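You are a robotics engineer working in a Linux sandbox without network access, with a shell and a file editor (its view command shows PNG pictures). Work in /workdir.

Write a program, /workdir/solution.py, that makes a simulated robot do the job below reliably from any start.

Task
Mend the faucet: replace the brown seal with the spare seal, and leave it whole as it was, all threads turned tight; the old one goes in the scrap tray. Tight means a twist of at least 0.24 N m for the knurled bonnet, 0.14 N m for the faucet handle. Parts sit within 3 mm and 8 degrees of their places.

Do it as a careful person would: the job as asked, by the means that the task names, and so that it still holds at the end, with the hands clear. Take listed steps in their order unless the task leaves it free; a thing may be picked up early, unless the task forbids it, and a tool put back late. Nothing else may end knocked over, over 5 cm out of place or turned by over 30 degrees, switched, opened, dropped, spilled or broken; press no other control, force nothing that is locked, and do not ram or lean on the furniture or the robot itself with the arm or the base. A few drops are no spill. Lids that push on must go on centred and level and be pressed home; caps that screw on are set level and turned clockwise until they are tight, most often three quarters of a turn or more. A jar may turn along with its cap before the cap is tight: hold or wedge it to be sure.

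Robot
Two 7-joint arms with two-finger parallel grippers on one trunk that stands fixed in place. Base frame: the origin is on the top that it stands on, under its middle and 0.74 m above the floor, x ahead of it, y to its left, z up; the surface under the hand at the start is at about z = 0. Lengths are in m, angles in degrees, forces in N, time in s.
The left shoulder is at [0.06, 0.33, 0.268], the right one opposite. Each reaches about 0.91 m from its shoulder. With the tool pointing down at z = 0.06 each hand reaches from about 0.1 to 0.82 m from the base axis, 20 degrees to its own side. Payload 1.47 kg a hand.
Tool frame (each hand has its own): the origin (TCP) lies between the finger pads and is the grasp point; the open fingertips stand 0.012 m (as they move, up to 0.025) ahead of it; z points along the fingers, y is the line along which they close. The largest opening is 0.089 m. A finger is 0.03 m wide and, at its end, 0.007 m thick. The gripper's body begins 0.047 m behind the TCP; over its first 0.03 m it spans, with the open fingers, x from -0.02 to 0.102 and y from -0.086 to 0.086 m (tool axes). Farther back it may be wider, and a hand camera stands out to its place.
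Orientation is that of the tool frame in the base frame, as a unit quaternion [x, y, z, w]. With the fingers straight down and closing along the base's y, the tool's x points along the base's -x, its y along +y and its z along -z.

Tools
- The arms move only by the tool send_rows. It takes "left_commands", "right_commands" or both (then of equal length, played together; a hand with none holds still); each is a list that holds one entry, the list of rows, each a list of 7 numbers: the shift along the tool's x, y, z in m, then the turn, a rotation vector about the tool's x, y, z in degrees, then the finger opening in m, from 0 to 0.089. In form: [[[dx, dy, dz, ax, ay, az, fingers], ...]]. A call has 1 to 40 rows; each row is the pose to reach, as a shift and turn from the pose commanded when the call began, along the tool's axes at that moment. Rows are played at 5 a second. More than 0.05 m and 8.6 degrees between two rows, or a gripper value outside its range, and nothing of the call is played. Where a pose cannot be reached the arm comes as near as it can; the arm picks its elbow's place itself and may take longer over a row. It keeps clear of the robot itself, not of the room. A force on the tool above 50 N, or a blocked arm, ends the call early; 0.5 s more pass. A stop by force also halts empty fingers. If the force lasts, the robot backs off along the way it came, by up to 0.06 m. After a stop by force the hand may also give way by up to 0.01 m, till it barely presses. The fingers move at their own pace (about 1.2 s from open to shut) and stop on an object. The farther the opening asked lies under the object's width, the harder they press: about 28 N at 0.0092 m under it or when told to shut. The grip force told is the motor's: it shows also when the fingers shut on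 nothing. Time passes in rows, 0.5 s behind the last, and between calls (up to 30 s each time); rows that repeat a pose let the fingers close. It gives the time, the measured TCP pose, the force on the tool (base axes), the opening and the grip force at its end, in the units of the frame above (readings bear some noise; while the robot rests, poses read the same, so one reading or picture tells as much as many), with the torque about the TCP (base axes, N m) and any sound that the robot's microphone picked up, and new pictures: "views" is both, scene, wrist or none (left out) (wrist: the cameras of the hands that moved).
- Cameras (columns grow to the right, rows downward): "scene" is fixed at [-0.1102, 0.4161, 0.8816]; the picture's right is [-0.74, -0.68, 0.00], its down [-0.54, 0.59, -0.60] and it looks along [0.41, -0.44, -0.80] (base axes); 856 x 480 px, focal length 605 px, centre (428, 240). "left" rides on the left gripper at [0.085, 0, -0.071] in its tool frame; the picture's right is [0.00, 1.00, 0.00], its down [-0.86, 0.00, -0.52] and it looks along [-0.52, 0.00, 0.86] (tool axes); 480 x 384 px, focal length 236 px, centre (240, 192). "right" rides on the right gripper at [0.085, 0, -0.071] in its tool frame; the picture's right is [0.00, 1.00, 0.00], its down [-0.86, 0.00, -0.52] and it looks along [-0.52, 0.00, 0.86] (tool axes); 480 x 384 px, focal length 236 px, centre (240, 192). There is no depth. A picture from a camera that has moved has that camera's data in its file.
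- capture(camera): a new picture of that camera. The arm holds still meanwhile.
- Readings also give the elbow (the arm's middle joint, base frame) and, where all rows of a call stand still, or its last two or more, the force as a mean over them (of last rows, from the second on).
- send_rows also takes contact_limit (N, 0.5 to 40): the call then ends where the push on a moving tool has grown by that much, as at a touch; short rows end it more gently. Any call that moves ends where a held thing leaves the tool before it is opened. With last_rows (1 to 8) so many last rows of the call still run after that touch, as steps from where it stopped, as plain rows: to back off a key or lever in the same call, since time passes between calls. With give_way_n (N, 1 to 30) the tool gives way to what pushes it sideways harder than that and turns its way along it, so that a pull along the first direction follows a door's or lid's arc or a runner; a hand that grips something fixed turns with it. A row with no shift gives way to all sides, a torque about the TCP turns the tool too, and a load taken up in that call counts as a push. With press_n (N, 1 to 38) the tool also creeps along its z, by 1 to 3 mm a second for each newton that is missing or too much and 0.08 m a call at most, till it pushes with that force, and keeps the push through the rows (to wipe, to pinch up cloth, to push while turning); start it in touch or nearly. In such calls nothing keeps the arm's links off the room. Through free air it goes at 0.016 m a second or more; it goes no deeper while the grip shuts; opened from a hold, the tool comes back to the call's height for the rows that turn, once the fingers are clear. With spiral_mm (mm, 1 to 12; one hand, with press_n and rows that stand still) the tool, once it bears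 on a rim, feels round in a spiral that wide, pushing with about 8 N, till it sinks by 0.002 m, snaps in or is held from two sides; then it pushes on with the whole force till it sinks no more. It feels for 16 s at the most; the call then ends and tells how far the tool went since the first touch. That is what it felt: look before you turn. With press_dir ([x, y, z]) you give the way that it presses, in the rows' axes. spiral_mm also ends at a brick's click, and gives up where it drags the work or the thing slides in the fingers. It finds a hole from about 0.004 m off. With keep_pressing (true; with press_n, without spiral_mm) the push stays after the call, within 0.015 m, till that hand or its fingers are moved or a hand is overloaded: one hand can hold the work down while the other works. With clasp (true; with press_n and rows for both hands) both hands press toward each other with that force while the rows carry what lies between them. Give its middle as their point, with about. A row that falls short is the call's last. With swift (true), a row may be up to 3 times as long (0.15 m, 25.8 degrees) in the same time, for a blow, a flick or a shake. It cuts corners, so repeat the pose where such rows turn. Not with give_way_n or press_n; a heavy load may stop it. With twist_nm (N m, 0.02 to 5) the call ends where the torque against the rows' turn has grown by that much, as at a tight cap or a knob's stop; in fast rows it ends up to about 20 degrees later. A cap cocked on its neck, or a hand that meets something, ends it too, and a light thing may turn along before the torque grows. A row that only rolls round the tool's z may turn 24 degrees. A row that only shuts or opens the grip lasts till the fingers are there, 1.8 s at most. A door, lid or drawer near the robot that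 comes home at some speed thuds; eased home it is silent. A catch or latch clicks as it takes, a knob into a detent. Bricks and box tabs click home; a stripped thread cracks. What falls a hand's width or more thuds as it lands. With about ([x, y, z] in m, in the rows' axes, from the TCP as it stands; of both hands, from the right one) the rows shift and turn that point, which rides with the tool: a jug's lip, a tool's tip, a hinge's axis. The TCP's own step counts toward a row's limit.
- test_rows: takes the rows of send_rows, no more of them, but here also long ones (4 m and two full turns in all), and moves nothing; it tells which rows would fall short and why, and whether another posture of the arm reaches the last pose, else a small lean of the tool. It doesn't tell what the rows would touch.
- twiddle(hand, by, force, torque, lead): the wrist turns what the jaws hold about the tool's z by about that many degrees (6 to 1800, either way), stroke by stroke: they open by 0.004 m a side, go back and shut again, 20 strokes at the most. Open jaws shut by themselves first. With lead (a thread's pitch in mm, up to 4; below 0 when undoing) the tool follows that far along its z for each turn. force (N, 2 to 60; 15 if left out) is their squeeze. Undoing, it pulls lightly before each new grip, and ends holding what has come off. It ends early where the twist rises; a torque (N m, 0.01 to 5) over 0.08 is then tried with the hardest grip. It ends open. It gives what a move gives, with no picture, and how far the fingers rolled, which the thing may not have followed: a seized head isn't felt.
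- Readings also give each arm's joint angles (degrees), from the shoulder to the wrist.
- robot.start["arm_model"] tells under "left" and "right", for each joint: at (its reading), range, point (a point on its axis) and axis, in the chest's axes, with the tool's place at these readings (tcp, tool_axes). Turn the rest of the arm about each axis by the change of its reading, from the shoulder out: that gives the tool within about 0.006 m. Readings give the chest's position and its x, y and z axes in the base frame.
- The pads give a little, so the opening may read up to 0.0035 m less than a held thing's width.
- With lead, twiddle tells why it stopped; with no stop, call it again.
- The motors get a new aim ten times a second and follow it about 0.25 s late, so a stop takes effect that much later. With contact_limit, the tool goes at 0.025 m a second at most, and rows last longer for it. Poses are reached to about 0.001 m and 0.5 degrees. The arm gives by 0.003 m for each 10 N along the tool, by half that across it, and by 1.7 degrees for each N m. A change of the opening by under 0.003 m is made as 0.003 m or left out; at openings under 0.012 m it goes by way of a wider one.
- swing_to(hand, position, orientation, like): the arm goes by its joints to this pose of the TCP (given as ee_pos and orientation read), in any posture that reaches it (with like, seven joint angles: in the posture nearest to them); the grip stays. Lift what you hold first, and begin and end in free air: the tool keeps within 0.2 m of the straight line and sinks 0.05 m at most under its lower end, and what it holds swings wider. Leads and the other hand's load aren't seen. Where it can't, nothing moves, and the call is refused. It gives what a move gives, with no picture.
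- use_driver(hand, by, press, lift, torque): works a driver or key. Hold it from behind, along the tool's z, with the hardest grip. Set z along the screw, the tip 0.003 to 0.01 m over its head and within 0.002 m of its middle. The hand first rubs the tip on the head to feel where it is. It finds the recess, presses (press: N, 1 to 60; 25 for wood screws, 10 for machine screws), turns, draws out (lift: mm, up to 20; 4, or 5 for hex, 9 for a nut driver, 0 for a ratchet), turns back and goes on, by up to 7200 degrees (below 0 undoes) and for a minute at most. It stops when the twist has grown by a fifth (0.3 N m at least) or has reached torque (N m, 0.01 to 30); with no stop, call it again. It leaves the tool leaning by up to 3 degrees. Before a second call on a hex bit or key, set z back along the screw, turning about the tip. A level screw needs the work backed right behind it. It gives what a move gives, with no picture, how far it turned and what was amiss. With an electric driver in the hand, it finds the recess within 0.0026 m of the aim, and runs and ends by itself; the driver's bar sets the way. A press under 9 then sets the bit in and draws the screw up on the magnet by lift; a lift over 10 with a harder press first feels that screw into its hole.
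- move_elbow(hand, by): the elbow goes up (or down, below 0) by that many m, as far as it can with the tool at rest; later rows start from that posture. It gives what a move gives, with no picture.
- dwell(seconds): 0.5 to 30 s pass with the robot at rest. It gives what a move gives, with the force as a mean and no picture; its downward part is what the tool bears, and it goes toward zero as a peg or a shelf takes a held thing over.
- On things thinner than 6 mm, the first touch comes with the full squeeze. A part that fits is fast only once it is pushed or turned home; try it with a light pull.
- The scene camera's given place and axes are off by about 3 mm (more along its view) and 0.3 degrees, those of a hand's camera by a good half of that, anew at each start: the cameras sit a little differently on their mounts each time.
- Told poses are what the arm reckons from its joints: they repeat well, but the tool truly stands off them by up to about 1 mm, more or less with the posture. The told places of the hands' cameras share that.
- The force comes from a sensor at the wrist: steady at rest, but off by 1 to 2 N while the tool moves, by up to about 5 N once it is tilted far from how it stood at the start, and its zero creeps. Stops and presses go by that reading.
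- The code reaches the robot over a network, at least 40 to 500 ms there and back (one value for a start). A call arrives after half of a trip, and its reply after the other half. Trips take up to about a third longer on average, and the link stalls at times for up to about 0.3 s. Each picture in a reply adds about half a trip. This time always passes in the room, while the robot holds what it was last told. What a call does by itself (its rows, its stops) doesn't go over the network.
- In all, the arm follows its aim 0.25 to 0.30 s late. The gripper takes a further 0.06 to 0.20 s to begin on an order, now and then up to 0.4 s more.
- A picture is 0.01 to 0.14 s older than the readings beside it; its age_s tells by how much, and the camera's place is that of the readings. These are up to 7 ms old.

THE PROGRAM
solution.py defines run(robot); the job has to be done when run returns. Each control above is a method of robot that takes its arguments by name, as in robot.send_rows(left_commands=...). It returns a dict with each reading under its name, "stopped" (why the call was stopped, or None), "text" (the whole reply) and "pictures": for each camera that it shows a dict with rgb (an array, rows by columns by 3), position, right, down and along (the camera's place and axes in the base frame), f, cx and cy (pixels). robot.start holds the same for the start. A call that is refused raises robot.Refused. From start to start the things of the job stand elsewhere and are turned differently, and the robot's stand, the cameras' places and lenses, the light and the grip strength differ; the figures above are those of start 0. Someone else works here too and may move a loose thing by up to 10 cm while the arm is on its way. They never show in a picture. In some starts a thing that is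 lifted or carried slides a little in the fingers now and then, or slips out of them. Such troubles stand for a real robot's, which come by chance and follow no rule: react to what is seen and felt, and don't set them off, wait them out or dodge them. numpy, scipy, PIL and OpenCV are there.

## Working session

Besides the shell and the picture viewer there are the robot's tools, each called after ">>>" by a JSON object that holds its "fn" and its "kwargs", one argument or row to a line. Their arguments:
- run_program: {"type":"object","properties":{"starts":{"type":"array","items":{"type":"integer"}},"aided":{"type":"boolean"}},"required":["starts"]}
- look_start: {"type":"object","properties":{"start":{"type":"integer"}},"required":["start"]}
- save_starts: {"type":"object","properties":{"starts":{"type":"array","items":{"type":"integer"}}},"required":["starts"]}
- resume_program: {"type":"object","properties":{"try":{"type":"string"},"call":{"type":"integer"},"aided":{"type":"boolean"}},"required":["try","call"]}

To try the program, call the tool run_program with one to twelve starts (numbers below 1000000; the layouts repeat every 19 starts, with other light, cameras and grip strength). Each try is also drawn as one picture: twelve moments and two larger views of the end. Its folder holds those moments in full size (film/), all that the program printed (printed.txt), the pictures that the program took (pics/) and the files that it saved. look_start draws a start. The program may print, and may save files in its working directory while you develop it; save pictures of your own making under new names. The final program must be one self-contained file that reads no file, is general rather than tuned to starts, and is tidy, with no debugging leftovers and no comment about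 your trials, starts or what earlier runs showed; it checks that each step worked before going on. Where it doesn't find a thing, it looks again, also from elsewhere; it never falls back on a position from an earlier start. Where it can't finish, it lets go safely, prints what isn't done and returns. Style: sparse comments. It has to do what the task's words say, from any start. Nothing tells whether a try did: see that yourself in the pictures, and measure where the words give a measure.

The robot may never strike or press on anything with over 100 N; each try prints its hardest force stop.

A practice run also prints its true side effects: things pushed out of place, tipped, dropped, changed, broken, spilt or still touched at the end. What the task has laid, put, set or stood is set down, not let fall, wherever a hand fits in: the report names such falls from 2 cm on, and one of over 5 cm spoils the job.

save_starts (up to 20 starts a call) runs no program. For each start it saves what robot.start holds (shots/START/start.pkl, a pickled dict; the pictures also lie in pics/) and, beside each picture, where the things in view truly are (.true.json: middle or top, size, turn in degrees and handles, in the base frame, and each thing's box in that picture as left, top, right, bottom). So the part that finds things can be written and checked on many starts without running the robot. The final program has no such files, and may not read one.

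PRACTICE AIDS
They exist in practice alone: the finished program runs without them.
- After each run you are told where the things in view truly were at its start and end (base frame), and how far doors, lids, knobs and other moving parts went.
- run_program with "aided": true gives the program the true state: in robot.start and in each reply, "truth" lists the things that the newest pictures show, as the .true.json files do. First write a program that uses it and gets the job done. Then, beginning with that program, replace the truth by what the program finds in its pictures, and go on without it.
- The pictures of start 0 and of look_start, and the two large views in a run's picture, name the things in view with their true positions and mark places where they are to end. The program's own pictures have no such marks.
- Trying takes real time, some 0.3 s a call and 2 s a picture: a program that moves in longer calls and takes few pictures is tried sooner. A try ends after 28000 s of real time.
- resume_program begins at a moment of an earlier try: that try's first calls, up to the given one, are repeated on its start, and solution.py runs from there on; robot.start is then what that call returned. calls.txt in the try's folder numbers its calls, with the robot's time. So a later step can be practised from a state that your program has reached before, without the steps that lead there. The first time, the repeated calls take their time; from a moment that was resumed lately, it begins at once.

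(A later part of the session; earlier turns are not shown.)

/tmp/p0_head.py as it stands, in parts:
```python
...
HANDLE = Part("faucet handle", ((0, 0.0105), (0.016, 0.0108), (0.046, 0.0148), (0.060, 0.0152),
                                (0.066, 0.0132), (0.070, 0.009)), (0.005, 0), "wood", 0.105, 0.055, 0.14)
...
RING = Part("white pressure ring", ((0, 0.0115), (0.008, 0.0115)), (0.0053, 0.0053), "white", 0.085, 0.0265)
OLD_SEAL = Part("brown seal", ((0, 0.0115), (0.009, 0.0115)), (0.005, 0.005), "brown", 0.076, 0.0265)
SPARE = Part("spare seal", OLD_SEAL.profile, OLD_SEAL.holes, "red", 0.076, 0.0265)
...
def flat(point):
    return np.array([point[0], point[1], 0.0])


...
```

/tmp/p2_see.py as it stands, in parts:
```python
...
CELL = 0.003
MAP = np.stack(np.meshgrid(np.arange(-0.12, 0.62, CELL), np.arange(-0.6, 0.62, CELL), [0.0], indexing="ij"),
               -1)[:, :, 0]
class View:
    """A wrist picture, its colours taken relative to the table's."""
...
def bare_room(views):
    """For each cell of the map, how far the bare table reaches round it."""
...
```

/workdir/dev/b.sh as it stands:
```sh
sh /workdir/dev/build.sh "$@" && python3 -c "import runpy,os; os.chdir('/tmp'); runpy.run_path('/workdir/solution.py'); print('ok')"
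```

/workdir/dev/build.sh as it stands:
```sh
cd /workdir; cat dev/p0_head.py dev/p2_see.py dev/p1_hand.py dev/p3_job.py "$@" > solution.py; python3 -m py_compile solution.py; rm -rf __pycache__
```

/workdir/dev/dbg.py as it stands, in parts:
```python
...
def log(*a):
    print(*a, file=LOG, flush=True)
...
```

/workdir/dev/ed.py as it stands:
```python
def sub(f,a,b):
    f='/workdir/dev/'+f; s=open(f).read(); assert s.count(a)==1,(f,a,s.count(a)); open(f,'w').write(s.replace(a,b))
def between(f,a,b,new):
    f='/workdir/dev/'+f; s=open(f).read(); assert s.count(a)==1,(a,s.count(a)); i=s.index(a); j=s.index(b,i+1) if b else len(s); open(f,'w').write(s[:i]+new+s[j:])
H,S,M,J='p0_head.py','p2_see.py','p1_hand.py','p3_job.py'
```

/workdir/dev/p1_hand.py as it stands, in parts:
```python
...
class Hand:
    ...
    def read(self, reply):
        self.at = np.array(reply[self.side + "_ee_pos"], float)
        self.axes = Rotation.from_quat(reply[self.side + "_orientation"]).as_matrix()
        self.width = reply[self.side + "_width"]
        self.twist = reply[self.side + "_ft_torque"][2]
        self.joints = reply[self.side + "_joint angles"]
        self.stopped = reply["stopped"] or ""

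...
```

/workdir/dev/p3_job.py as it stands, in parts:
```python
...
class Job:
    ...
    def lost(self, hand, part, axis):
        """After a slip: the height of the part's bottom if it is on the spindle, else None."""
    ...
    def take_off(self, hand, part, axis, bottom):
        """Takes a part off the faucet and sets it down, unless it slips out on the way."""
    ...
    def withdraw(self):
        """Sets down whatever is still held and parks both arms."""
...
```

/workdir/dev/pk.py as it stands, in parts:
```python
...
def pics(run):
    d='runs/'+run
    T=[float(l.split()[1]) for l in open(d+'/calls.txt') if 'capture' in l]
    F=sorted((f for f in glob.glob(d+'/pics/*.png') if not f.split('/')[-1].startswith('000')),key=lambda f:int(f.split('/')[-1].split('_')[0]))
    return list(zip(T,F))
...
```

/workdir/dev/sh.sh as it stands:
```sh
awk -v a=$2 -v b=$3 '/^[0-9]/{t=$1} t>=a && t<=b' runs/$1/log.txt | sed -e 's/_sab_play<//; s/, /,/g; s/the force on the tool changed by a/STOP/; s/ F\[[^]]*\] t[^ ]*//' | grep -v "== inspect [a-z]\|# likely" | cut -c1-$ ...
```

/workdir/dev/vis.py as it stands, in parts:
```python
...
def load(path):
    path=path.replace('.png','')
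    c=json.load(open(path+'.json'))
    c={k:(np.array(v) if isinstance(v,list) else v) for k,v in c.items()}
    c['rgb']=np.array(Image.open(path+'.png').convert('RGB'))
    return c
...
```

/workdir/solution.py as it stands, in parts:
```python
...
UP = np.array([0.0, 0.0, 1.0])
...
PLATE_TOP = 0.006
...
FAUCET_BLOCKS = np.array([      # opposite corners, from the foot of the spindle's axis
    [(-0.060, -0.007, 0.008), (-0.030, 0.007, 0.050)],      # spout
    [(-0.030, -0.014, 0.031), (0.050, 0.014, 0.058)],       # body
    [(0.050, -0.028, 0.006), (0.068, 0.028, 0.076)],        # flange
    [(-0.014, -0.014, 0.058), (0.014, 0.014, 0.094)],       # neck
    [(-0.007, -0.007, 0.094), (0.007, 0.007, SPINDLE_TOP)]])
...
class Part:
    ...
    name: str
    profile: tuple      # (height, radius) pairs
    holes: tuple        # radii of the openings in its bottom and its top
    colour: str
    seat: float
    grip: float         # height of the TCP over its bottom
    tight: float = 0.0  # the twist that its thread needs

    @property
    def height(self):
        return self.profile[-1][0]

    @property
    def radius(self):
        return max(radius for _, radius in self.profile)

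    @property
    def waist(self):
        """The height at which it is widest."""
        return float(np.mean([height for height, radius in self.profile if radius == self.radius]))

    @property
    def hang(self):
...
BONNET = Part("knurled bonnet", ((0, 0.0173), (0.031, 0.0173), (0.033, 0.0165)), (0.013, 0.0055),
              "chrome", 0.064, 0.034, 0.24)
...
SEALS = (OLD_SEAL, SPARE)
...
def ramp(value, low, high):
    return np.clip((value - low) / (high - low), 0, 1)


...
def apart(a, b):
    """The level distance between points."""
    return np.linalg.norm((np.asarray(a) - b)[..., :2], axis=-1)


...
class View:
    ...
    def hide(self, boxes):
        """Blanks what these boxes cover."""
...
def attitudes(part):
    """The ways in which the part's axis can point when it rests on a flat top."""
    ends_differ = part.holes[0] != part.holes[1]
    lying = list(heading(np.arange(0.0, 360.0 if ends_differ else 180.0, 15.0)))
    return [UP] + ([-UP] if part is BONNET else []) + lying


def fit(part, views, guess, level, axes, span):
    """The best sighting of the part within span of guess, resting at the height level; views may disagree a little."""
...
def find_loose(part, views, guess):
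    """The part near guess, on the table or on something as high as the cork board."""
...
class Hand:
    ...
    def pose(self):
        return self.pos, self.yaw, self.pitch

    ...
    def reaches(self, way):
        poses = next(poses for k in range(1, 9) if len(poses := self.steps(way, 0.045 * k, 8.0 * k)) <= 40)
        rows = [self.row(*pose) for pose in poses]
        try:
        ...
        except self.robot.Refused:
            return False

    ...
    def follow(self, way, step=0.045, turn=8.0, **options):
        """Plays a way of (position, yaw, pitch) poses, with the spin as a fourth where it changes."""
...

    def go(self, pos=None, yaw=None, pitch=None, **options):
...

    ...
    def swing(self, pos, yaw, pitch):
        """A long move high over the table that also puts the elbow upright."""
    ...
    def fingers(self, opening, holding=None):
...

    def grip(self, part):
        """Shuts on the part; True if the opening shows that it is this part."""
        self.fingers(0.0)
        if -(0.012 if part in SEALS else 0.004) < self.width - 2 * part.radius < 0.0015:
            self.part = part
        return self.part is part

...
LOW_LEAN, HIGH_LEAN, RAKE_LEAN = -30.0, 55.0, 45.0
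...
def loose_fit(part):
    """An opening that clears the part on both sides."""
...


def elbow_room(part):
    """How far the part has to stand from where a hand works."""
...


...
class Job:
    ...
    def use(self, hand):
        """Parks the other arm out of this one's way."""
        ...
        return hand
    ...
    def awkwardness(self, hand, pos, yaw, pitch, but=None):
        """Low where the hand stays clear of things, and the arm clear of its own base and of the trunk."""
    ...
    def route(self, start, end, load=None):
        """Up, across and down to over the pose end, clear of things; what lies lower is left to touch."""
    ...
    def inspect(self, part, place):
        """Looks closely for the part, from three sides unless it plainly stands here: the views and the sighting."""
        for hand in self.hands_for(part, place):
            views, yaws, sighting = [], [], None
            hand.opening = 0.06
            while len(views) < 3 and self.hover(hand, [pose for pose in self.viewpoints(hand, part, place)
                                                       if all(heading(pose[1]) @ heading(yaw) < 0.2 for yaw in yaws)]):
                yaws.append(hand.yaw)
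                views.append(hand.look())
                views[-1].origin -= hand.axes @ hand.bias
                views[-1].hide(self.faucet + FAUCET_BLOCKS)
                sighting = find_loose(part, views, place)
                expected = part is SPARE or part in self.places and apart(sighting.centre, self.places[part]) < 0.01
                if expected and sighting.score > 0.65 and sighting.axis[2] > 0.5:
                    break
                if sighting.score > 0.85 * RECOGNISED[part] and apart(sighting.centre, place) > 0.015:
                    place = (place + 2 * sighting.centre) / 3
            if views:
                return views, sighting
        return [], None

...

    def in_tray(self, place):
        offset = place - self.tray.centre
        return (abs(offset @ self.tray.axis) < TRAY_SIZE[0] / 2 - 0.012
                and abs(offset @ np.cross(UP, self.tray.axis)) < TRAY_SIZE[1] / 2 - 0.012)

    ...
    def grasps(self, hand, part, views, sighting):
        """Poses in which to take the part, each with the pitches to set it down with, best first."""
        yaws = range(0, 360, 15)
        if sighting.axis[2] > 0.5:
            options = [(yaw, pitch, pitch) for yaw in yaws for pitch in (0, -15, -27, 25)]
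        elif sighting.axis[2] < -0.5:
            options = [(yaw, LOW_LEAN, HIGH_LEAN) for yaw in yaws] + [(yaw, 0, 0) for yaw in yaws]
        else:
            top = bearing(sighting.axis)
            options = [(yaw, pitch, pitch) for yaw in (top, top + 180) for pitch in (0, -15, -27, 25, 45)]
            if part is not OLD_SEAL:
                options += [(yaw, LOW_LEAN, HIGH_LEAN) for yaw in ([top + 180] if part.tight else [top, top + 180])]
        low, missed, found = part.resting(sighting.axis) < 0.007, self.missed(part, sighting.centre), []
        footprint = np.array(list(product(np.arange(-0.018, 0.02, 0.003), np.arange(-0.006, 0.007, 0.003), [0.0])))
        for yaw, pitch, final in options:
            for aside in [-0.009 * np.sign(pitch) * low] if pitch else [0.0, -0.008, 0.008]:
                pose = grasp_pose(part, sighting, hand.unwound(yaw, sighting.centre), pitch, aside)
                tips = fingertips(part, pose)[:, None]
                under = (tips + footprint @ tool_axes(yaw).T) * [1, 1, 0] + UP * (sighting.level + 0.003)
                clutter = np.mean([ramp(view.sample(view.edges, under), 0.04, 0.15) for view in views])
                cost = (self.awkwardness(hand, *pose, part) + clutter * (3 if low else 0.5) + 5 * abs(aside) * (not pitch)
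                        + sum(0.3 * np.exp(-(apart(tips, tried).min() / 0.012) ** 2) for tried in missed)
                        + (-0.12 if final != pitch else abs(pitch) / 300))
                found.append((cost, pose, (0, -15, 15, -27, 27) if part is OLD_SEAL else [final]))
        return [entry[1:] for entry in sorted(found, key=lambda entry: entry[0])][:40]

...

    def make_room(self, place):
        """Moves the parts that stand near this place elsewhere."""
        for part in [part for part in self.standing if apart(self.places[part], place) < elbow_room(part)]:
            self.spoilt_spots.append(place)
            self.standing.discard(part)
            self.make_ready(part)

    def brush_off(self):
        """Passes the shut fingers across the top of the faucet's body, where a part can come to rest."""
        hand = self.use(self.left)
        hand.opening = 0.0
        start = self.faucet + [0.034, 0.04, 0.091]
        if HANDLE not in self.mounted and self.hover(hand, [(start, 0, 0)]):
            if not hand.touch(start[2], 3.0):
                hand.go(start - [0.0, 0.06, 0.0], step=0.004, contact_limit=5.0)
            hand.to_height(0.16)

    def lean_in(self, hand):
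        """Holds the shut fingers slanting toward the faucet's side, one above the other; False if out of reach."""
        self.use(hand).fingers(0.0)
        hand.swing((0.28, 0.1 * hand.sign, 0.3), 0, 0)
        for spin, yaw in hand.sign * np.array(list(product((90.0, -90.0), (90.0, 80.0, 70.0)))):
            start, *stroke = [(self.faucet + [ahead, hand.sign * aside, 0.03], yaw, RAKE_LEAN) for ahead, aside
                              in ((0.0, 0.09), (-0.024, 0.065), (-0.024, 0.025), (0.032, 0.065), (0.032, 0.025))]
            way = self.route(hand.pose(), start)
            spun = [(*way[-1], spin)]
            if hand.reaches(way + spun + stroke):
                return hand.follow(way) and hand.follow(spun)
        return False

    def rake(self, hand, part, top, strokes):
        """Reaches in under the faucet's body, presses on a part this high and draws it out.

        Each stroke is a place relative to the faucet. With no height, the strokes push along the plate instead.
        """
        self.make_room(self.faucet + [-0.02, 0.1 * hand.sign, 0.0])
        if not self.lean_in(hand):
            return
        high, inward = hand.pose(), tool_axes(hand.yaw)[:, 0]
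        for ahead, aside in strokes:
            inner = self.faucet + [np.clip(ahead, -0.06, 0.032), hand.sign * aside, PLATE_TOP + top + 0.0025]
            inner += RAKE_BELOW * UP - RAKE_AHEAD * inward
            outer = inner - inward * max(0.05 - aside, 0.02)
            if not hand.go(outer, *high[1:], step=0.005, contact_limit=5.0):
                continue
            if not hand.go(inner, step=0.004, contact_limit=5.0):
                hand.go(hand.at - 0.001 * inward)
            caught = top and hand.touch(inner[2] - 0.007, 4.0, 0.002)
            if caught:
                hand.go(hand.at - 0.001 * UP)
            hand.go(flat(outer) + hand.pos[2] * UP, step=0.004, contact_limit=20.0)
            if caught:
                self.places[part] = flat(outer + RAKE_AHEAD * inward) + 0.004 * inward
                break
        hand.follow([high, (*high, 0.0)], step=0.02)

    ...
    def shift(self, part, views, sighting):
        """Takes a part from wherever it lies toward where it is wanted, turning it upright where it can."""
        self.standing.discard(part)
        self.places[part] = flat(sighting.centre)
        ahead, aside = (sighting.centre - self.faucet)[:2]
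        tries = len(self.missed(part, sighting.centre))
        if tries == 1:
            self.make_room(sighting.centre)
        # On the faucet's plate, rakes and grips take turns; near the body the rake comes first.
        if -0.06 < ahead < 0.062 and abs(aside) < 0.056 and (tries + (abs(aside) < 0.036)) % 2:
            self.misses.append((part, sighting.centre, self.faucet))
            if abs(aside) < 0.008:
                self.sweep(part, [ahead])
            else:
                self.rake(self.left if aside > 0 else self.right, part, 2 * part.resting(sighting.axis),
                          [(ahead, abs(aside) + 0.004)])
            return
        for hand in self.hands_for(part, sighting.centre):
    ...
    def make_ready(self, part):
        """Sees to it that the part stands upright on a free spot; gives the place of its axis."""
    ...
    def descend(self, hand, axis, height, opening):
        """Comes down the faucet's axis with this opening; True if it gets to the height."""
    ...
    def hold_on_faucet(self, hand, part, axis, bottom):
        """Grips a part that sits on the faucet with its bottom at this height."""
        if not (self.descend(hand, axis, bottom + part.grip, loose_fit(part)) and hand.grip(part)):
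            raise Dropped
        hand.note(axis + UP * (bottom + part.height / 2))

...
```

```bash
cd /workdir && cat > /tmp/e.py <<'EOF'
import sys; sys.path.insert(0,'/workdir/dev')
from ed import *
between(J,'    def lean_in(self, hand):','    def rake(self','''    def lean_in(self, hand):
        """Holds the shut fingers slanting toward the faucet's side, one above the other; False if out of reach."""
        self.use(hand).fingers(0.0)
        for spin, yaw in hand.sign * np.array([(90, 70), (90, 90), (-90, 70), (-90, 90), (-90, 110), (90, 50)], float):
            hand.swing((0.28, 0.1 * hand.sign, 0.3), 0, 0)
            start, *stroke = [(self.faucet + [ahead, hand.sign * aside, 0.03], yaw, RAKE_LEAN) for ahead, aside
                              in ((0.0, 0.09), (-0.024, 0.065), (-0.024, 0.025), (0.032, 0.065), (0.032, 0.025))]
            way = self.route(hand.pose(), start)
            if hand.reaches(way) and hand.follow(way):
                if hand.follow([(*way[-1], spin)]) and hand.reaches(stroke):
                    return True
                hand.follow([(*way[-1], 0.0)])
        return False

''')
between(J,'    def make_room(self, place):','    def brush_off','''    def make_room(self, places):
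        """Moves the parts that stand near these places elsewhere."""
        for part in [part for part in self.standing if apart(places, self.places[part]).min() < elbow_room(part)]:
            self.spoilt_spots += list(places)
            self.standing.discard(part)
            self.make_ready(part)

''')
sub(J,"self.make_room(self.faucet + [-0.02, 0.1 * hand.sign, 0.0])","self.make_room(self.faucet + [(-0.02, 0.1 * hand.sign, 0.0), (0.05, 0.13 * hand.sign, 0.0)])")
sub(J,"self.make_room(sighting.centre)","self.make_room([sighting.centre])")
sub(J,'''                views[-1].hide(self.faucet + FAUCET_BLOCKS)
                sighting = find_loose(part, views, place)
''','''                views[-1].hide([*(self.faucet + FAUCET_BLOCKS),
                                *(self.places[other] + other.box for other in self.standing - {part})])
                sighting = find_loose(part, views, place)
                if self.on_plate(sighting.centre):
                    sighting = fit(part, views, sighting.centre, PLATE_TOP, attitudes(part), 0.012)
''')
sub(J,'''    def in_tray(self''','''    def on_plate(self, place):
        ahead, aside = (place - self.faucet)[:2]
        return -0.07 < ahead < 0.08 and abs(aside) < 0.056

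    def in_tray(self''')
sub(J,"if -0.06 < ahead < 0.062 and abs(aside) < 0.056 and (tries","if self.on_plate(sighting.centre) and abs(ahead) < 0.06 and (tries")
sub(H,'''    @property
    def hang(self):''','''    @property
    def box(self):
        """Opposite corners of the room that it takes up when it stands."""
        return np.array([(-self.radius, -self.radius, 0.0), (self.radius, self.radius, self.height)])

    @property
    def hang(self):''')
sub(J,'''            options = [(yaw, pitch, pitch) for yaw in (top, top + 180) for pitch in (0, -15, -27, 25, 45)]
''','''            turns = (0, 180, 90, 270) if part is BONNET else (0, 180)       # the bonnet is as long as it is thick
            options = [(top + turn, pitch, pitch) for turn in turns for pitch in (0, -15, -27, 25, 45)]
''')
sub(M,'''    def grip(self, part):
        """Shuts on the part; True if the opening shows that it is this part."""
        self.fingers(0.0)
        if -(0.012 if part in SEALS else 0.004) < self.width - 2 * part.radius < 0.0015:''','''    def grip(self, part, excess=0.0):
        """Shuts on the part; True if the opening shows that it is this part."""
        self.fingers(0.0)
        if -(0.012 if part in SEALS else 0.004) < self.width - 2 * part.radius < 0.0015 + excess:''')
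sub(J,'''        """Grips a part that sits on the faucet with its bottom at this height."""
        if not (self.descend(hand, axis, bottom + part.grip, loose_fit(part)) and hand.grip(part)):''','''        """Grips a part that sits on the faucet with its bottom at this height; high up it may hang askew."""
        excess = 0.016 * (bottom > part.seat + 0.012)
        if not (self.descend(hand, axis, bottom + part.grip, loose_fit(part) + excess) and hand.grip(part, excess)):''')
EOF
python3 /tmp/e.py && sh dev/b.sh dev/dbg.py && awk 'length>120' solution.py | head; for r in 421 422 423 425; do echo $r; grep -n "SAB drop" -B3 runs/046_start$r/log.txt | grep "fingers<drop" | sed 's/^[0-9]*-//' | awk '{print $1}' | while read t; do grep -m1 " $t s" runs/046_start$r/calls.txt | awk '{printf "%s@%s ",$1,$2}'; done; echo; done
```

```text
ok
            "wood": np.maximum(ramp(red + yellow, 0.2, 0.5) * ramp(-light, 0.0, 0.3), ramp(np.hypot(red, yellow), 0.6, 0.9)),
        gaps = [np.maximum(apart(points, place) - radius, points[..., 2] - height) for place, radius, height in cylinders]
                cost = (self.awkwardness(hand, *pose, part) + clutter * (3 if low else 0.5) + 5 * abs(aside) * (not pitch)
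                elif not hand.go(flat(hand.pos) + UP * (height - 0.002 * (hand.yaw > 179)), 0, turn=10.0, twist_nm=0.07):
        if f.f_code.co_name not in("play","follow","go","<genexpr>","<module>","mend","run","_run_code","_run_module_code","run_path","_run_module_as_main","_w","_sab_play","_sab_take"): n.append(f.f_code.co_name)
        if "scrap" in t["name"] or "leaf" in t["name"] or t["name"].split()[-1] not in("seal","ring","bonnet","handle"): continue
        if _last.get(t["name"])!=k: s+=f" | {t['name'].split()[0][:5]} {[round(v*1000) for v in t['centre']]} y{t['yaw']:.0f} t{t['tilt']}"
    st=self.stopped.split(": ",1)[-1][:34] if self.stopped else ("SHORT "+r["text"].split("out of reach")[-1][:70].replace("\n"," ")+str(self.joints) if "out of reach" in r["text"] else "")
    log(f"{r['time_s']:.1f} {self.side[0]} {_who()} {np.round(self.at*1000,1).tolist()} y{yaw:.0f} w{self.width*1000:.1f} F{r[self.side+'_wrist_force']} t{self.twist} {st}{' '.join(snd)}{s}")
    _shots.append({"t":_last.get("t"),"side":self.side,"who":_who2(),"truth":r.get("truth")}); _json.dump(_shots,open("shots.json","w"))
421
234@432.4 737@1353.2 1533@2539.2 3437@6194.8 
422
227@390.1 321@561.9 411@711.7 995@2008.1 1087@2142.3 1175@2286.3 
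423
222@377.7 317@550.6 473@855.4 572@1004.6 694@1216.4 798@1348.2 
425
223@443.4 639@1212.8 1225@2261.2 1464@2777.6 1528@2886.6 3039@4440.3 
```

```bash
cd /workdir && ls runs/046_start421/pics | head -8; cat runs/046_start421/pics/$(ls runs/046_start421/pics | grep json | sed -n 4p) | head -c 600; cat > dev/x10.py <<'EOF'

# resumes after a drop of an earlier harness try
def run(robot):
    import glob, re, json, sys
    from PIL import Image
    sys.path.insert(0,"/workdir/dev"); import pk, os
    robot.start.setdefault("arm_model",{"left":{"point":[[.06,.33,0]]},"right":{"point":[[.06,-.33,0]]}})
    now=robot.start["time_s"]
    for d in sorted(glob.glob("/workdir/runs/046_*")):
        L=open(d+"/log.txt").read().split("\n")
        k=[i for i,l in enumerate(L) if "fingers<drop" in l and abs(float(l.split()[0])-now)<.3]
        if k: break
    k=k[0]; parts={p.name[:5]:p for p in (HANDLE,BONNET,RING,OLD_SEAL,SPARE)}; part=parts[L[k+1].split()[3]]
    job=Job(robot); cwd=os.getcwd(); os.chdir("/workdir")
    for t,f in pk.pics(d.split("/")[-1])[:9]:
        j=json.load(open(f[:-4]+".json")); j["rgb"]=np.array(Image.open(f).convert("RGB")); job.before.append(View(j))
    os.chdir(cwd)
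    job.faucet=np.array([float(x) for x in re.findall(r"-?\d+\.\d*",next(l for l in L if "feel_axis ->" in l))])/1000
    job.room=bare_room(job.before); covered=ndimage.distance_transform_edt(job.room==0)*CELL
    job.relief=np.minimum(2*covered,.27)*(MAP[...,0]>job.faucet[0]+.09); job.mounted=[]
    for l in L[:k]:
        for n,c in re.findall(r"\| (\w+) \[(.*?)\]",l):
            if parts[n] is not part: job.places[parts[n]]=flat(np.array([float(x) for x in c.split(",")])/1000)
    job.standing=set(job.places)-{OLD_SEAL}
    hand=job.left; b=job.lost(hand,part,job.faucet)
    try:
        if b is not None:
            job.mounted.append(part); job.take_off(hand,part,job.faucet,b)
        _find=Job.candidates
        def few(self,p):
            yield from __import__("itertools").islice(_find(self,p),7)
        Job.candidates=few
        job.make_ready(part); log("== SAB ok")
    except Unfinished as e: log("== SAB FAILED",e)
    job.withdraw()
EOF
sh dev/b.sh dev/dbg.py dev/x10.py
```

```text
000_left.json
000_left.png
000_right.json
000_right.png
000_scene.json
000_scene.png
005_left.json
005_left.png
{"position": [0.3342, 0.3504, 0.4512], "right": [-0.0005, 1.0, -0.0012], "down": [0.8554, 0.001, 0.5181], "along": [0.5181, -0.0008, -0.8554], "f": 236.5, "cx": 240.0, "cy": 192.0, "age_s": 0.05}ok
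```

>>> {"fn": "resume_program", "kwargs": {
  "try": "runs/046_start421",
  "call": 737,
  "aided": true
}}

```text
start 421: the program ran to its end; ended at 1573 s after 124 calls; force stops 0; side effects: bt worn was dropped, not set down; picture: runs/048_start421/film.png
truly, at the start (base frame, m): spare seal middle [0.314, 0.136, 0.005], turned -137.0 degrees; knurled bonnet middle [0.22, 0.045, 0.08], turned -90.0 degrees; faucet handle middle [0.22, 0.045, 0.14], turned -90.0 degrees; scrap top [0.24, -0.255, 0.004], turned -90.0 degrees; faucet leaflet middle [0.528, -0.016, 0.133], turned -83.0 degrees; scrap tray middle [0.24, -0.255, 0.01], turned -90.0 degrees
truly, at the end (base frame, m): spare seal middle [0.24, -0.266, 0.009], turned -127.0 degrees; white pressure ring middle [0.337, -0.084, 0.004], turned -177.0 degrees; knurled bonnet middle [0.223, -0.162, 0.017], turned 91.0 degrees; faucet handle middle [0.36, 0.042, 0.035], turned 90.0 degrees; brown seal middle [0.269, 0.042, 0.018], turned -63.0 degrees; scrap top [0.241, -0.261, 0.004], turned -89.0 degrees; scrap tray middle [0.241, -0.261, 0.01], turned -89.0 degrees
```

>>> {"fn": "resume_program", "kwargs": {
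  "try": "runs/046_start422",
  "call": 411,
  "aided": true
}}

```text
start 422: the program ran to its end; ended at 1034 s after 156 calls; force stops 0; side effects: none; picture: runs/049_start422/film.png
truly, at the start (base frame, m): spare seal middle [0.112, 0.116, 0.005], turned 72.0 degrees; knurled bonnet middle [0.27, -0.005, 0.08], turned -90.0 degrees; faucet handle middle [0.27, -0.005, 0.14], turned -90.0 degrees; scrap top [0.29, -0.305, 0.004], turned -90.0 degrees; faucet leaflet middle [0.532, -0.025, 0.133], turned -72.0 degrees; scrap tray middle [0.29, -0.305, 0.01], turned -90.0 degrees
truly, at the end (base frame, m):
```

>>> {"fn": "resume_program", "kwargs": {
  "try": "runs/046_start423",
  "call": 473,
  "aided": true
}}

```text
start 423: the program ran to its end; ended at 901 s after 31 calls; force stops 0; side effects: none; picture: runs/050_start423/film.png
truly, at the start (base frame, m): spare seal middle [0.337, 0.159, 0.005], turned 84.0 degrees; knurled bonnet middle [0.22, -0.055, 0.08], turned -90.0 degrees; faucet handle middle [0.22, -0.055, 0.14], turned -90.0 degrees; scrap top [0.24, -0.355, 0.004], turned -90.0 degrees; faucet leaflet middle [0.556, -0.017, 0.133], turned -90.0 degrees; scrap tray middle [0.24, -0.355, 0.01], turned -90.0 degrees
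truly, at the end (base frame, m): knurled bonnet middle [0.358, -0.149, 0.017], turned -105.0 degrees; faucet handle middle [0.229, -0.174, 0.035], turned -89.0 degrees; brown seal middle [0.239, -0.353, 0.015], turned -150.0 degrees; scrap top [0.24, -0.355, 0.004], turned -90.0 degrees; scrap tray middle [0.24, -0.355, 0.01], turned -90.0 degrees
```

>>> {"fn": "resume_program", "kwargs": {
  "try": "runs/046_start425",
  "call": 639,
  "aided": true
}}

```text
start 425: the program ran to its end; ended at 2225 s after 481 calls; force stops 0; side effects: none; picture: runs/051_start425/film.png
truly, at the start (base frame, m): spare seal middle [0.364, 0.126, 0.005], turned -84.0 degrees; knurled bonnet middle [0.22, 0.045, 0.08], turned -90.0 degrees; faucet handle middle [0.22, 0.045, 0.14], turned -90.0 degrees; scrap top [0.24, -0.255, 0.004], turned -90.0 degrees; faucet leaflet middle [0.528, -0.022, 0.133], turned -100.0 degrees; scrap tray middle [0.24, -0.255, 0.01], turned -90.0 degrees
truly, at the end (base frame, m): spare seal middle [0.216, -0.156, 0.005], turned 23.0 degrees; white pressure ring middle [0.285, -0.149, 0.004], turned -125.0 degrees; knurled bonnet middle [0.356, -0.049, 0.017], turned 91.0 degrees; faucet handle middle [0.331, 0.289, 0.035], turned -89.0 degrees; brown seal middle [0.239, -0.255, 0.015], turned 180.0 degrees; scrap top [0.24, -0.255, 0.004], turned -90.0 degrees; tin beaker middle [0.33, 0.9, 0.058], turned -90.0 degrees; scrap tray middle [0.24, -0.255, 0.01], turned -90.0 degrees
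```

```bash
cd /workdir && sh dev/b.sh && python3 dev/ov.py runs/048_* runs/049_* runs/050_* runs/051_* | cut -c1-1200; grep -h "== SAB" runs/048_*/log.txt runs/049_*/log.txt runs/050_*/log.txt runs/051_*/log.txt
```

```text
ok
start421 1572 fNone survey 1427:no-whi0.27 1457:whi0.76@203,14,4/up shift shift 1521:rakeR shift 1565:SABok 
start422 1034 fNone survey 786:no-knu0.04 811:knu0.54@371,122,17/lie shift 849:knu0.55@370,123,17/lie shift 885:knu0.55@370,123,17/lie shift 922:knu0.55@370,123,17/lie shift 976:knu0.57@371,232,17/lie shift 1023:SABok 
start423 900 f21.9 893:SABok 
start425 2225 fNone survey 1288:no-whi0.11 1314:no-whi0.42 1338:no-whi0.18 1356:no-whi0.32 shift 1458:pushR 1487:fau0.69@325,189,35/up shift 1571:rakeL 1597:no-whi0.25 survey 1657:no-whi0.20 1680:no-whi0.11 survey 1743:no-whi0.12 1773:no-whi0.14 1797:no-whi0.24 1815:no-whi0.23 1884:pushR 1928:rakeL 1954:whi0.58@245,63,14/up shift 1985:rakeL 2007:whi0.71@246,65,14/up shift 2044:whi0.64@246,63,4/up shift 2075:rakeL 2097:whi0.80@246,64,4/up shift 2133:whi0.79@246,65,4/up shift 2164:rakeL shift 2217:SABok 
== SAB ok
== SAB ok
== SAB ok
== SAB ok
```

```bash
cd /workdir && awk '$1>1955 && $1<2170' runs/051_start425/log.txt | grep -E "rake<|seize" | sed -e 's/, /,/g; s/the force on the tool changed by a/STOP/; s/ t-\?0[.0-9]* / /' | cut -c1-150; grep -h "== inspect -> 0" runs/051_start425/log.txt | tail -7; awk '$1>1400 && $1<1460' runs/051_start425/log.txt | grep -E "rake<" | sed -e 's/, /,/g; s/the force on the tool changed by a/STOP/; s/ t-\?0[.0-9]* / /' | cut -c1-150
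```

```text
1965.5 l lean_in<rake<shift [219.6,136.1,109.9] y70 w0.0 F[0.4,-0.1,0.3] 
1968.7 l lean_in<rake<shift [219.1,135.5,109.5] y-20 w0.0 F[0.6,0.0,0.4] 
1973.4 l rake<shift<make_ready [261.7,107.4,37.3] y-20 w0.0 F[0.5,0.1,0.5] 
1975.8 l rake<shift<make_ready [251.2,80.0,37.2] y-20 w0.0 F[0.5,-0.3,0.5] 
1978.5 l rake<shift<make_ready [251.7,79.5,33.5] y-20 w0.0 F[0.4,0.4,3.8] 
1981.0 l rake<shift<make_ready [261.8,108.0,32.6] y-20 w0.0 F[0.4,0.0,0.6] 
1985.3 l rake<shift<make_ready [219.8,135.8,109.4] y70 w0.0 F[0.1,0.1,0.3] 
2019.3 l to_height<seize<shift [245.5,71.8,100.8] y90 w43.3 F[0.4,0.3,0.3] 
2020.8 l fingers<seize<shift [245.5,71.8,100.7] y90 w43.3 F[0.4,0.2,0.3] 
2023.2 l to_height<seize<shift [245.5,71.9,142.0] y90 w43.3 F[0.4,-0.1,0.0] 
2056.1 l lean_in<rake<shift [219.4,136.2,109.6] y70 w0.0 F[0.9,-0.2,0.6] 
2059.3 l lean_in<rake<shift [219.2,135.4,109.7] y-20 w0.0 F[0.3,0.2,0.3] 
2064.0 l rake<shift<make_ready [260.0,108.0,37.6] y-20 w0.0 F[0.5,0.3,0.5] 
2066.2 l rake<shift<make_ready [251.2,82.1,37.3] y-20 w0.0 F[0.5,0.2,0.4] 
2068.9 l rake<shift<make_ready [251.3,82.0,33.7] y-20 w0.0 F[0.5,0.9,3.8] 
2071.1 l rake<shift<make_ready [260.2,107.8,32.8] y-20 w0.0 F[0.4,-0.1,0.7] 
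2075.3 l rake<shift<make_ready [219.2,135.9,109.5] y70 w0.0 F[0.2,0.3,0.8] 
2108.7 l to_height<seize<shift [250.6,73.7,99.2] y60 w42.4 F[0.4,0.1,0.1] 
2110.2 l fingers<seize<shift [250.5,73.9,99.1] y60 w42.4 F[0.4,0.0,0.0] 
2112.8 l to_height<seize<shift [250.3,73.9,142.5] y60 w42.4 F[0.1,0.0,0.3] 
2145.3 l lean_in<rake<shift [219.4,135.9,110.1] y70 w0.0 F[0.6,0.0,0.2] 
2148.6 l lean_in<rake<shift [219.4,135.6,109.6] y-20 w0.0 F[0.4,0.4,0.3] 
2153.2 l rake<shift<make_ready [258.9,108.0,36.9] y-20 w0.0 F[0.4,-0.3,0.8] 
2155.4 l rake<shift<make_ready [251.5,85.0,37.4] y-20 w0.0 F[0.4,0.5,0.5] 
2158.2 l rake<shift<make_ready [251.3,84.9,33.6] y-20 w0.0 F[0.3,0.6,4.0] 
2160.4 l rake<shift<make_ready [259.1,107.0,33.5] y-20 w0.0 F[0.0,-0.9,3.3]  | white [255,86,10] y116 t180
2164.6 l rake<shift<make_ready [220.1,136.1,110.1] y70 w0.0 F[0.9,0.4,0.7] 
== inspect -> 0.58 [246.4, 62.1, 10.0] ax[0.0, 0.0, 1.0] lv0.006
== inspect -> 0.68 [245.6, 63.7, 10.0] ax[0.0, 0.0, 1.0] lv0.006
== inspect -> 0.64 [246.0, 64.5, 10.0] ax[0.0, 0.0, 1.0] lv0.006
== inspect -> 0.80 [246.5, 66.6, 10.0] ax[0.0, 0.0, 1.0] lv0.006
== inspect -> 0.79 [246.3, 67.1, 10.0] ax[0.0, 0.0, 1.0] lv0.006
== inspect -> 0.70 [252.9, 89.4, 10.0] ax[0.0, 0.0, 1.0] lv0.006
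== inspect -> 0.89 [284.1, -145.6, 4.0] ax[0.0, 0.0, 1.0] lv0.0
1422.2 r lean_in<rake<sweep [219.4,-45.0,110.3] y-70 w0.0 F[1.9,1.4,-0.1] 
1425.4 r lean_in<rake<sweep [219.5,-44.6,110.2] y20 w0.0 F[1.8,1.5,0.1] 
1430.1 r rake<sweep<candidates [219.3,-15.1,29.8] y20 w0.0 F[2.1,1.4,0.3] 
1433.2 r rake<sweep<candidates [206.3,20.6,28.4] y20 w0.0 F[1.6,0.8,-1.6] STOP
1434.2 r rake<sweep<candidates [207.2,19.7,29.5] y20 w0.0 F[2.1,0.8,-1.1] 
1437.0 r rake<sweep<candidates [219.1,-14.7,29.6] y20 w0.0 F[1.9,1.5,0.0] 
1439.1 r rake<sweep<candidates [247.3,-14.7,30.4] y20 w0.0 F[2.1,1.7,0.2] 
1442.0 r rake<sweep<candidates [235.3,18.4,30.8] y20 w0.0 F[2.0,0.7,0.1] STOP | white [243,51,11] y116 t175
1443.1 r rake<sweep<candidates [235.6,17.8,30.6] y20 w0.0 F[1.9,1.4,-0.3]  | white [243,51,10] y116 t180
1445.7 r rake<sweep<candidates [247.2,-14.7,30.6] y20 w0.0 F[1.9,1.4,0.0] 
1447.7 r rake<sweep<candidates [275.3,-14.1,29.5] y20 w0.0 F[2.0,1.6,0.1] 
1450.6 r rake<sweep<candidates [263.5,17.4,28.3] y20 w0.0 F[2.7,0.5,-2.8] STOP
1451.6 r rake<sweep<candidates [264.2,16.8,29.3] y20 w0.0 F[2.0,1.1,-1.9] 
1454.2 r rake<sweep<candidates [274.8,-14.2,29.3] y20 w0.0 F[2.0,1.3,-0.2] 
1458.6 r rake<sweep<candidates [219.8,-44.2,110.9] y-70 w0.0 F[2.3,1.4,-0.5] 
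```

```bash
cd /workdir && cat > /tmp/e.py <<'EOF'
import sys; sys.path.insert(0,'/workdir/dev')
from ed import *
sub(S,'''            "wood": np.maximum(ramp(red + yellow, 0.2, 0.5) * ramp(-light, 0.0, 0.3), ramp(np.hypot(red, yellow), 0.6, 0.9)),''',
'''            "wood": np.maximum(ramp(red + yellow, 0.2, 0.5) * ramp(-light, 0.0, 0.3),
                               ramp(np.hypot(red, yellow), 0.6, 0.9)),''')
sub(J,"gaps = [np.maximum(apart(points, place) - radius, points[..., 2] - height) for place, radius, height in cylinders]",
"gaps = [np.maximum(apart(points, place) - radius, points[..., 2] - top) for place, radius, top in cylinders]")
sub(J,'''                cost = (self.awkwardness(hand, *pose, part) + clutter * (3 if low else 0.5) + 5 * abs(aside) * (not pitch)
                        + sum(0.3 * np.exp(-(apart(tips, tried).min() / 0.012) ** 2) for tried in missed)
                        + (-0.12 if final != pitch else abs(pitch) / 300))''','''                cost = (self.awkwardness(hand, *pose, part) + clutter * (3 if low else 0.5)
                        + sum(0.3 * np.exp(-(apart(tips, tried).min() / 0.012) ** 2) for tried in missed)
                        + 5 * abs(aside) * (not pitch) + (-0.12 if final != pitch else abs(pitch) / 300))''')
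sub(J,'''                elif not hand.go(flat(hand.pos) + UP * (height - 0.002 * (hand.yaw > 179)), 0, turn=10.0, twist_nm=0.07):''',
'''                elif not hand.go(flat(hand.pos) + UP * (height - 0.002 * (hand.yaw > 179)), 0,
                                 turn=10.0, twist_nm=0.07):''')
EOF
python3 /tmp/e.py && sh dev/b.sh && awk 'length>120' solution.py | head; grep -c "log(" solution.py; wc -l solution.py
```

```text
ok
1
1314 solution.py
```

>>> {"fn": "run_program", "kwargs": {
  "starts": [500,501,502,503,504,505,506,507,508,509,510,511]
}}

```text
start 500: the program ran to its end; ended at 976 s after 517 calls; force stops 0; side effects: none; picture: runs/052_start500/film.png
truly, at the start (base frame, m): spare seal middle [0.215, 0.152, 0.015], turned 118.0 degrees; knurled bonnet middle [0.22, -0.005, 0.08], turned -90.0 degrees; faucet handle middle [0.22, -0.005, 0.14], turned -90.0 degrees; scrap top [0.24, -0.305, 0.004], turned -90.0 degrees; faucet leaflet middle [0.472, -0.048, 0.133], turned -109.0 degrees; scrap tray middle [0.24, -0.305, 0.01], turned -90.0 degrees
truly, at the end (base frame, m): knurled bonnet middle [0.22, -0.005, 0.081], turned 107.0 degrees; faucet handle middle [0.22, -0.005, 0.14], turned -105.0 degrees; brown seal middle [0.24, -0.305, 0.009], turned -120.0 degrees; scrap top [0.24, -0.305, 0.004], turned -90.0 degrees; tin beaker middle [0.33, 0.85, 0.058], turned -90.0 degrees; scrap tray middle [0.24, -0.305, 0.01], turned -90.0 degrees
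The faucet is mended.

start 501: the program ran to its end; ended at 831 s after 445 calls; force stops 0; side effects: none; picture: runs/052_start501/film.png
truly, at the start (base frame, m): spare seal middle [0.364, 0.126, 0.005], turned -84.0 degrees; knurled bonnet middle [0.22, 0.045, 0.08], turned -90.0 degrees; faucet handle middle [0.22, 0.045, 0.14], turned -90.0 degrees; scrap top [0.24, -0.255, 0.004], turned -90.0 degrees; faucet leaflet middle [0.528, -0.022, 0.133], turned -100.0 degrees; scrap tray middle [0.24, -0.255, 0.01], turned -90.0 degrees
truly, at the end (base frame, m): knurled bonnet middle [0.22, 0.045, 0.081], turned 107.0 degrees; faucet handle middle [0.22, 0.045, 0.14], turned -102.0 degrees; tin beaker middle [0.33, 0.9, 0.058], turned -90.0 degrees
The faucet is mended.

start 502: the program ran to its end; ended at 894 s after 457 calls; force stops 0; side effects: none; picture: runs/052_start502/film.png
truly, at the start (base frame, m): spare seal middle [0.396, 0.304, 0.005], turned 122.0 degrees; knurled bonnet middle [0.27, -0.005, 0.08], turned -90.0 degrees; faucet handle middle [0.27, -0.005, 0.14], turned -90.0 degrees; scrap top [0.29, -0.305, 0.004], turned -90.0 degrees; faucet leaflet middle [0.544, -0.015, 0.133], turned -83.0 degrees
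truly, at the end (base frame, m): knurled bonnet middle [0.27, -0.005, 0.081], turned 88.0 degrees; faucet handle middle [0.27, -0.005, 0.14], turned -103.0 degrees; brown seal middle [0.284, -0.31, 0.009], turned -90.0 degrees; scrap top [0.29, -0.305, 0.004], turned -90.0 degrees; scrap tray middle [0.29, -0.305, 0.01], turned -90.0 degrees
The faucet is mended.

start 503: the program ran to its end; ended at 1626 s after 689 calls; force stops 0; side effects: none; picture: runs/052_start503/film.png
truly, at the start (base frame, m): spare seal middle [0.182, 0.254, 0.005], turned 27.0 degrees; knurled bonnet middle [0.27, -0.105, 0.08], turned -90.0 degrees; faucet handle middle [0.27, -0.105, 0.14], turned -90.0 degrees; scrap top [0.29, -0.405, 0.004], turned -90.0 degrees; faucet leaflet middle [0.573, -0.025, 0.133], turned -108.0 degrees; scrap tray middle [0.29, -0.405, 0.01], turned -90.0 degrees
truly, at the end (base frame, m): knurled bonnet middle [0.27, -0.105, 0.081], turned 112.0 degrees; faucet handle middle [0.27, -0.105, 0.14], turned -52.0 degrees; brown seal middle [0.296, -0.405, 0.009], turned -120.0 degrees; scrap top [0.29, -0.405, 0.004], turned -90.0 degrees; tin beaker middle [0.38, 0.75, 0.058], turned -90.0 degrees; scrap tray middle [0.29, -0.405, 0.01], turned -90.0 degrees; tin beaker middle [0.38, 0.845, 0.058], turned -90.0 degrees
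The faucet is mended.

start 504: the program ran to its end; ended at 926 s after 453 calls; force stops 0; side effects: none; picture: runs/052_start504/film.png
truly, at the start (base frame, m): spare seal middle [0.162, 0.212, 0.005], turned -85.0 degrees; knurled bonnet middle [0.22, 0.045, 0.08], turned -90.0 degrees; faucet handle middle [0.22, 0.045, 0.14], turned -90.0 degrees; scrap top [0.24, -0.255, 0.004], turned -90.0 degrees; faucet leaflet middle [0.525, 0.171, 0.133], turned -94.0 degrees; scrap tray middle [0.24, -0.255, 0.01], turned -90.0 degrees
truly, at the end (base frame, m): knurled bonnet middle [0.22, 0.045, 0.081], turned 105.0 degrees; faucet handle middle [0.22, 0.045, 0.14], turned -82.0 degrees; brown seal middle [0.239, -0.255, 0.009], turned -90.0 degrees; scrap top [0.24, -0.255, 0.004], turned -90.0 degrees; scrap tray middle [0.24, -0.255, 0.01], turned -90.0 degrees
The faucet is mended.

start 505: the program ran to its end; ended at 950 s after 538 calls; force stops 0; side effects: none; picture: runs/052_start505/film.png
truly, at the start (base frame, m): spare seal middle [0.11, 0.23, 0.005], turned -112.0 degrees; knurled bonnet middle [0.27, -0.005, 0.08], turned -90.0 degrees; faucet handle middle [0.27, -0.005, 0.14], turned -90.0 degrees; scrap top [0.29, -0.305, 0.004], turned -90.0 degrees; faucet leaflet middle [0.584, 0.098, 0.133], turned -75.0 degrees; scrap tray middle [0.29, -0.305, 0.01], turned -90.0 degrees
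truly, at the end (base frame, m): knurled bonnet middle [0.27, -0.005, 0.081], turned 105.0 degrees; faucet handle middle [0.27, -0.005, 0.14], turned -97.0 degrees; brown seal middle [0.29, -0.3, 0.009], turned -90.0 degrees; scrap top [0.29, -0.305, 0.004], turned -90.0 degrees; scrap tray middle [0.29, -0.305, 0.01], turned -90.0 degrees
The faucet is mended.

start 506: the program ran to its end; ended at 1133 s after 527 calls; force stops 0; side effects: none; picture: runs/052_start506/film.png
truly, at the start (base frame, m): spare seal middle [0.375, 0.146, 0.005], turned -59.0 degrees; knurled bonnet middle [0.27, 0.045, 0.08], turned -90.0 degrees; faucet handle middle [0.27, 0.045, 0.14], turned -90.0 degrees; scrap top [0.29, -0.255, 0.004], turned -90.0 degrees; faucet leaflet middle [0.547, 0.102, 0.133], turned -93.0 degrees; scrap tray middle [0.29, -0.255, 0.01], turned -90.0 degrees
truly, at the end (base frame, m): knurled bonnet middle [0.27, 0.045, 0.081], turned 103.0 degrees; faucet handle middle [0.27, 0.045, 0.14], turned 98.0 degrees; scrap tray middle [0.29, -0.255, 0.01], turned -90.0 degrees
The faucet is mended.

start 507: the program ran to its end; ended at 999 s after 509 calls; force stops 0; side effects: none; picture: runs/052_start507/film.png
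truly, at the start (base frame, m): spare seal middle [0.301, 0.049, 0.015], turned -135.0 degrees; knurled bonnet middle [0.27, -0.055, 0.08], turned -90.0 degrees; faucet handle middle [0.27, -0.055, 0.14], turned -90.0 degrees; scrap top [0.29, -0.355, 0.004], turned -90.0 degrees; faucet leaflet middle [0.564, 0.014, 0.133], turned -96.0 degrees; scrap tray middle [0.29, -0.355, 0.01], turned -90.0 degrees
truly, at the end (base frame, m): knurled bonnet middle [0.27, -0.055, 0.081], turned 0.0 degrees; faucet handle middle [0.27, -0.055, 0.14], turned -115.0 degrees; brown seal middle [0.29, -0.355, 0.009], turned -114.0 degrees; scrap top [0.29, -0.355, 0.004], turned -90.0 degrees; scrap tray middle [0.29, -0.355, 0.01], turned -90.0 degrees
The faucet is mended.

start 508: the program ran to its end; ended at 854 s after 444 calls; force stops 0; side effects: none; picture: runs/052_start508/film.png
truly, at the start (base frame, m): spare seal middle [0.31, 0.078, 0.005], turned -45.0 degrees; knurled bonnet middle [0.22, -0.055, 0.08], turned -90.0 degrees; faucet handle middle [0.22, -0.055, 0.14], turned -90.0 degrees; scrap top [0.24, -0.355, 0.004], turned -90.0 degrees; faucet leaflet middle [0.565, -0.001, 0.133], turned -90.0 degrees
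truly, at the end (base frame, m): knurled bonnet middle [0.22, -0.055, 0.081], turned 105.0 degrees; faucet handle middle [0.22, -0.055, 0.14], turned -107.0 degrees; brown seal middle [0.235, -0.36, 0.009], turned -150.0 degrees; scrap top [0.24, -0.355, 0.004], turned -90.0 degrees; scrap tray middle [0.24, -0.355, 0.01], turned -90.0 degrees
The faucet is mended.

start 509: the program ran to its end; ended at 844 s after 467 calls; force stops 0; side effects: none; picture: runs/052_start509/film.png
truly, at the start (base frame, m): spare seal middle [0.035, 0.126, 0.005], turned -138.0 degrees; knurled bonnet middle [0.22, -0.005, 0.08], turned -90.0 degrees; faucet handle middle [0.22, -0.005, 0.14], turned -90.0 degrees; scrap top [0.24, -0.305, 0.004], turned -90.0 degrees; scrap tray middle [0.24, -0.305, 0.01], turned -90.0 degrees; faucet leaflet middle [0.503, 0.028, 0.133], turned -109.0 degrees
truly, at the end (base frame, m): knurled bonnet middle [0.22, -0.005, 0.081], turned -112.0 degrees; faucet handle middle [0.22, -0.005, 0.14], turned -80.0 degrees; brown seal middle [0.235, -0.31, 0.009], turned -150.0 degrees; scrap top [0.24, -0.305, 0.004], turned -90.0 degrees; tin beaker middle [0.33, 0.85, 0.058], turned -90.0 degrees; scrap tray middle [0.24, -0.305, 0.01], turned -90.0 degrees
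The faucet is mended.

start 510: the program ran to its end; ended at 883 s after 472 calls; force stops 0; side effects: none; picture: runs/052_start510/film.png
truly, at the start (base frame, m): spare seal middle [0.3, 0.315, 0.015], turned -34.0 degrees; knurled bonnet middle [0.27, 0.045, 0.08], turned -90.0 degrees; faucet handle middle [0.27, 0.045, 0.14], turned -90.0 degrees; scrap top [0.29, -0.255, 0.004], turned -90.0 degrees; faucet leaflet middle [0.542, -0.022, 0.133], turned -99.0 degrees; scrap tray middle [0.29, -0.255, 0.01], turned -90.0 degrees
truly, at the end (base frame, m): knurled bonnet middle [0.27, 0.045, 0.081], turned 103.0 degrees; faucet handle middle [0.27, 0.045, 0.14], turned -104.0 degrees; brown seal middle [0.29, -0.255, 0.009], turned -98.0 degrees; scrap top [0.29, -0.255, 0.004], turned -90.0 degrees; scrap tray middle [0.29, -0.255, 0.01], turned -90.0 degrees
The faucet is mended.

start 511: the program ran to its end; ended at 859 s after 443 calls; force stops 0; side effects: none; picture: runs/052_start511/film.png
truly, at the start (base frame, m): spare seal middle [0.22, 0.217, 0.005], turned 44.0 degrees; knurled bonnet middle [0.27, 0.095, 0.08], turned -90.0 degrees; faucet handle middle [0.27, 0.095, 0.14], turned -90.0 degrees; scrap top [0.29, -0.205, 0.004], turned -90.0 degrees; faucet leaflet middle [0.571, 0.0, 0.133], turned -94.0 degrees; scrap tray middle [0.29, -0.205, 0.01], turned -90.0 degrees
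truly, at the end (base frame, m): knurled bonnet middle [0.27, 0.095, 0.081], turned 106.0 degrees; faucet handle middle [0.27, 0.095, 0.14], turned -107.0 degrees; brown seal middle [0.285, -0.2, 0.009], turned -90.0 degrees; scrap top [0.29, -0.205, 0.004], turned -90.0 degrees
The faucet is mended.
```

```bash
cd /workdir && ls runs/052_start501 runs/052_start501/film | head -40; python3 - <<'EOF'
import sys; sys.path.insert(0,'dev'); import pk
for s in (501,506,503):
    print(s,[(round(t),f.split('/')[-1][:-4]) for t,f in pk.pics(f'052_start{s}') if t>130])
EOF
```

```text
runs/052_start501:
calls.txt
film
film.png
pics
printed.txt
solution.py

runs/052_start501/film:
00_0s.png
01_39s.png
02_65s.png
03_101s.png
04_144s.png
05_203s.png
06_254s.png
07_356s.png
08_501s.png
09_656s.png
10_732s.png
11_831s.png
501 [(198, '152_left'), (299, '218_left'), (324, '236_left'), (338, '242_right'), (410, '283_right'), (416, '287_right'), (423, '291_left'), (486, '322_left'), (525, '345_left'), (676, '421_left')]
506 [(139, '097_left'), (153, '102_left'), (155, '104_left'), (157, '106_left'), (160, '108_left'), (163, '111_left'), (166, '113_left'), (173, '117_right'), (176, '119_right'), (180, '121_right'), (189, '126_left'), (214, '140_left'), (236, '152_left'), (268, '171_left'), (395, '242_left'), (522, '312_left'), (553, '329_left'), (569, '334_right'), (648, '373_right'), (658, '376_right'), (668, '380_right'), (677, '385_left'), (750, '415_left'), (792, '435_left'), (973, '516_left')]
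503 [(158, '095_left'), (280, '164_left'), (427, '243_left'), (460, '260_left'), (476, '266_right'), (568, '306_right'), (580, '311_right'), (589, '315_left'), (664, '345_left'), (687, '355_left'), (693, '358_left'), (702, '361_left'), (716, '366_left'), (719, '368_left'), (722, '370_left'), (726, '372_left'), (729, '374_left'), (733, '376_left'), (740, '379_right'), (742, '381_right'), (746, '383_right'), (759, '389_left'), (770, '394_left'), (778, '397_left'), (788, '400_left'), (794, '403_left'), (802, '407_left'), (856, '427_left'), (906, '450_left'), (952, '472_left'), (956, '474_left'), (958, '476_left'), (962, '478_left'), (964, '480_left'), (968, '482_left'), (976, '485_right'), (979, '487_right'), (982, '489_right'), (992, '493_left'), (1002, '499_left'), (1012, '502_left'), (1055, '521_left'), (1062, '524_left'), (1071, '527_left'), (1295, '616_left'), (1327, '636_left'), (1332, '639_left'), (1341, '642_left'), (1403, '664_left'), (1409, '667_left'), (1417, '670_left'), (1462, '690_left')]
```

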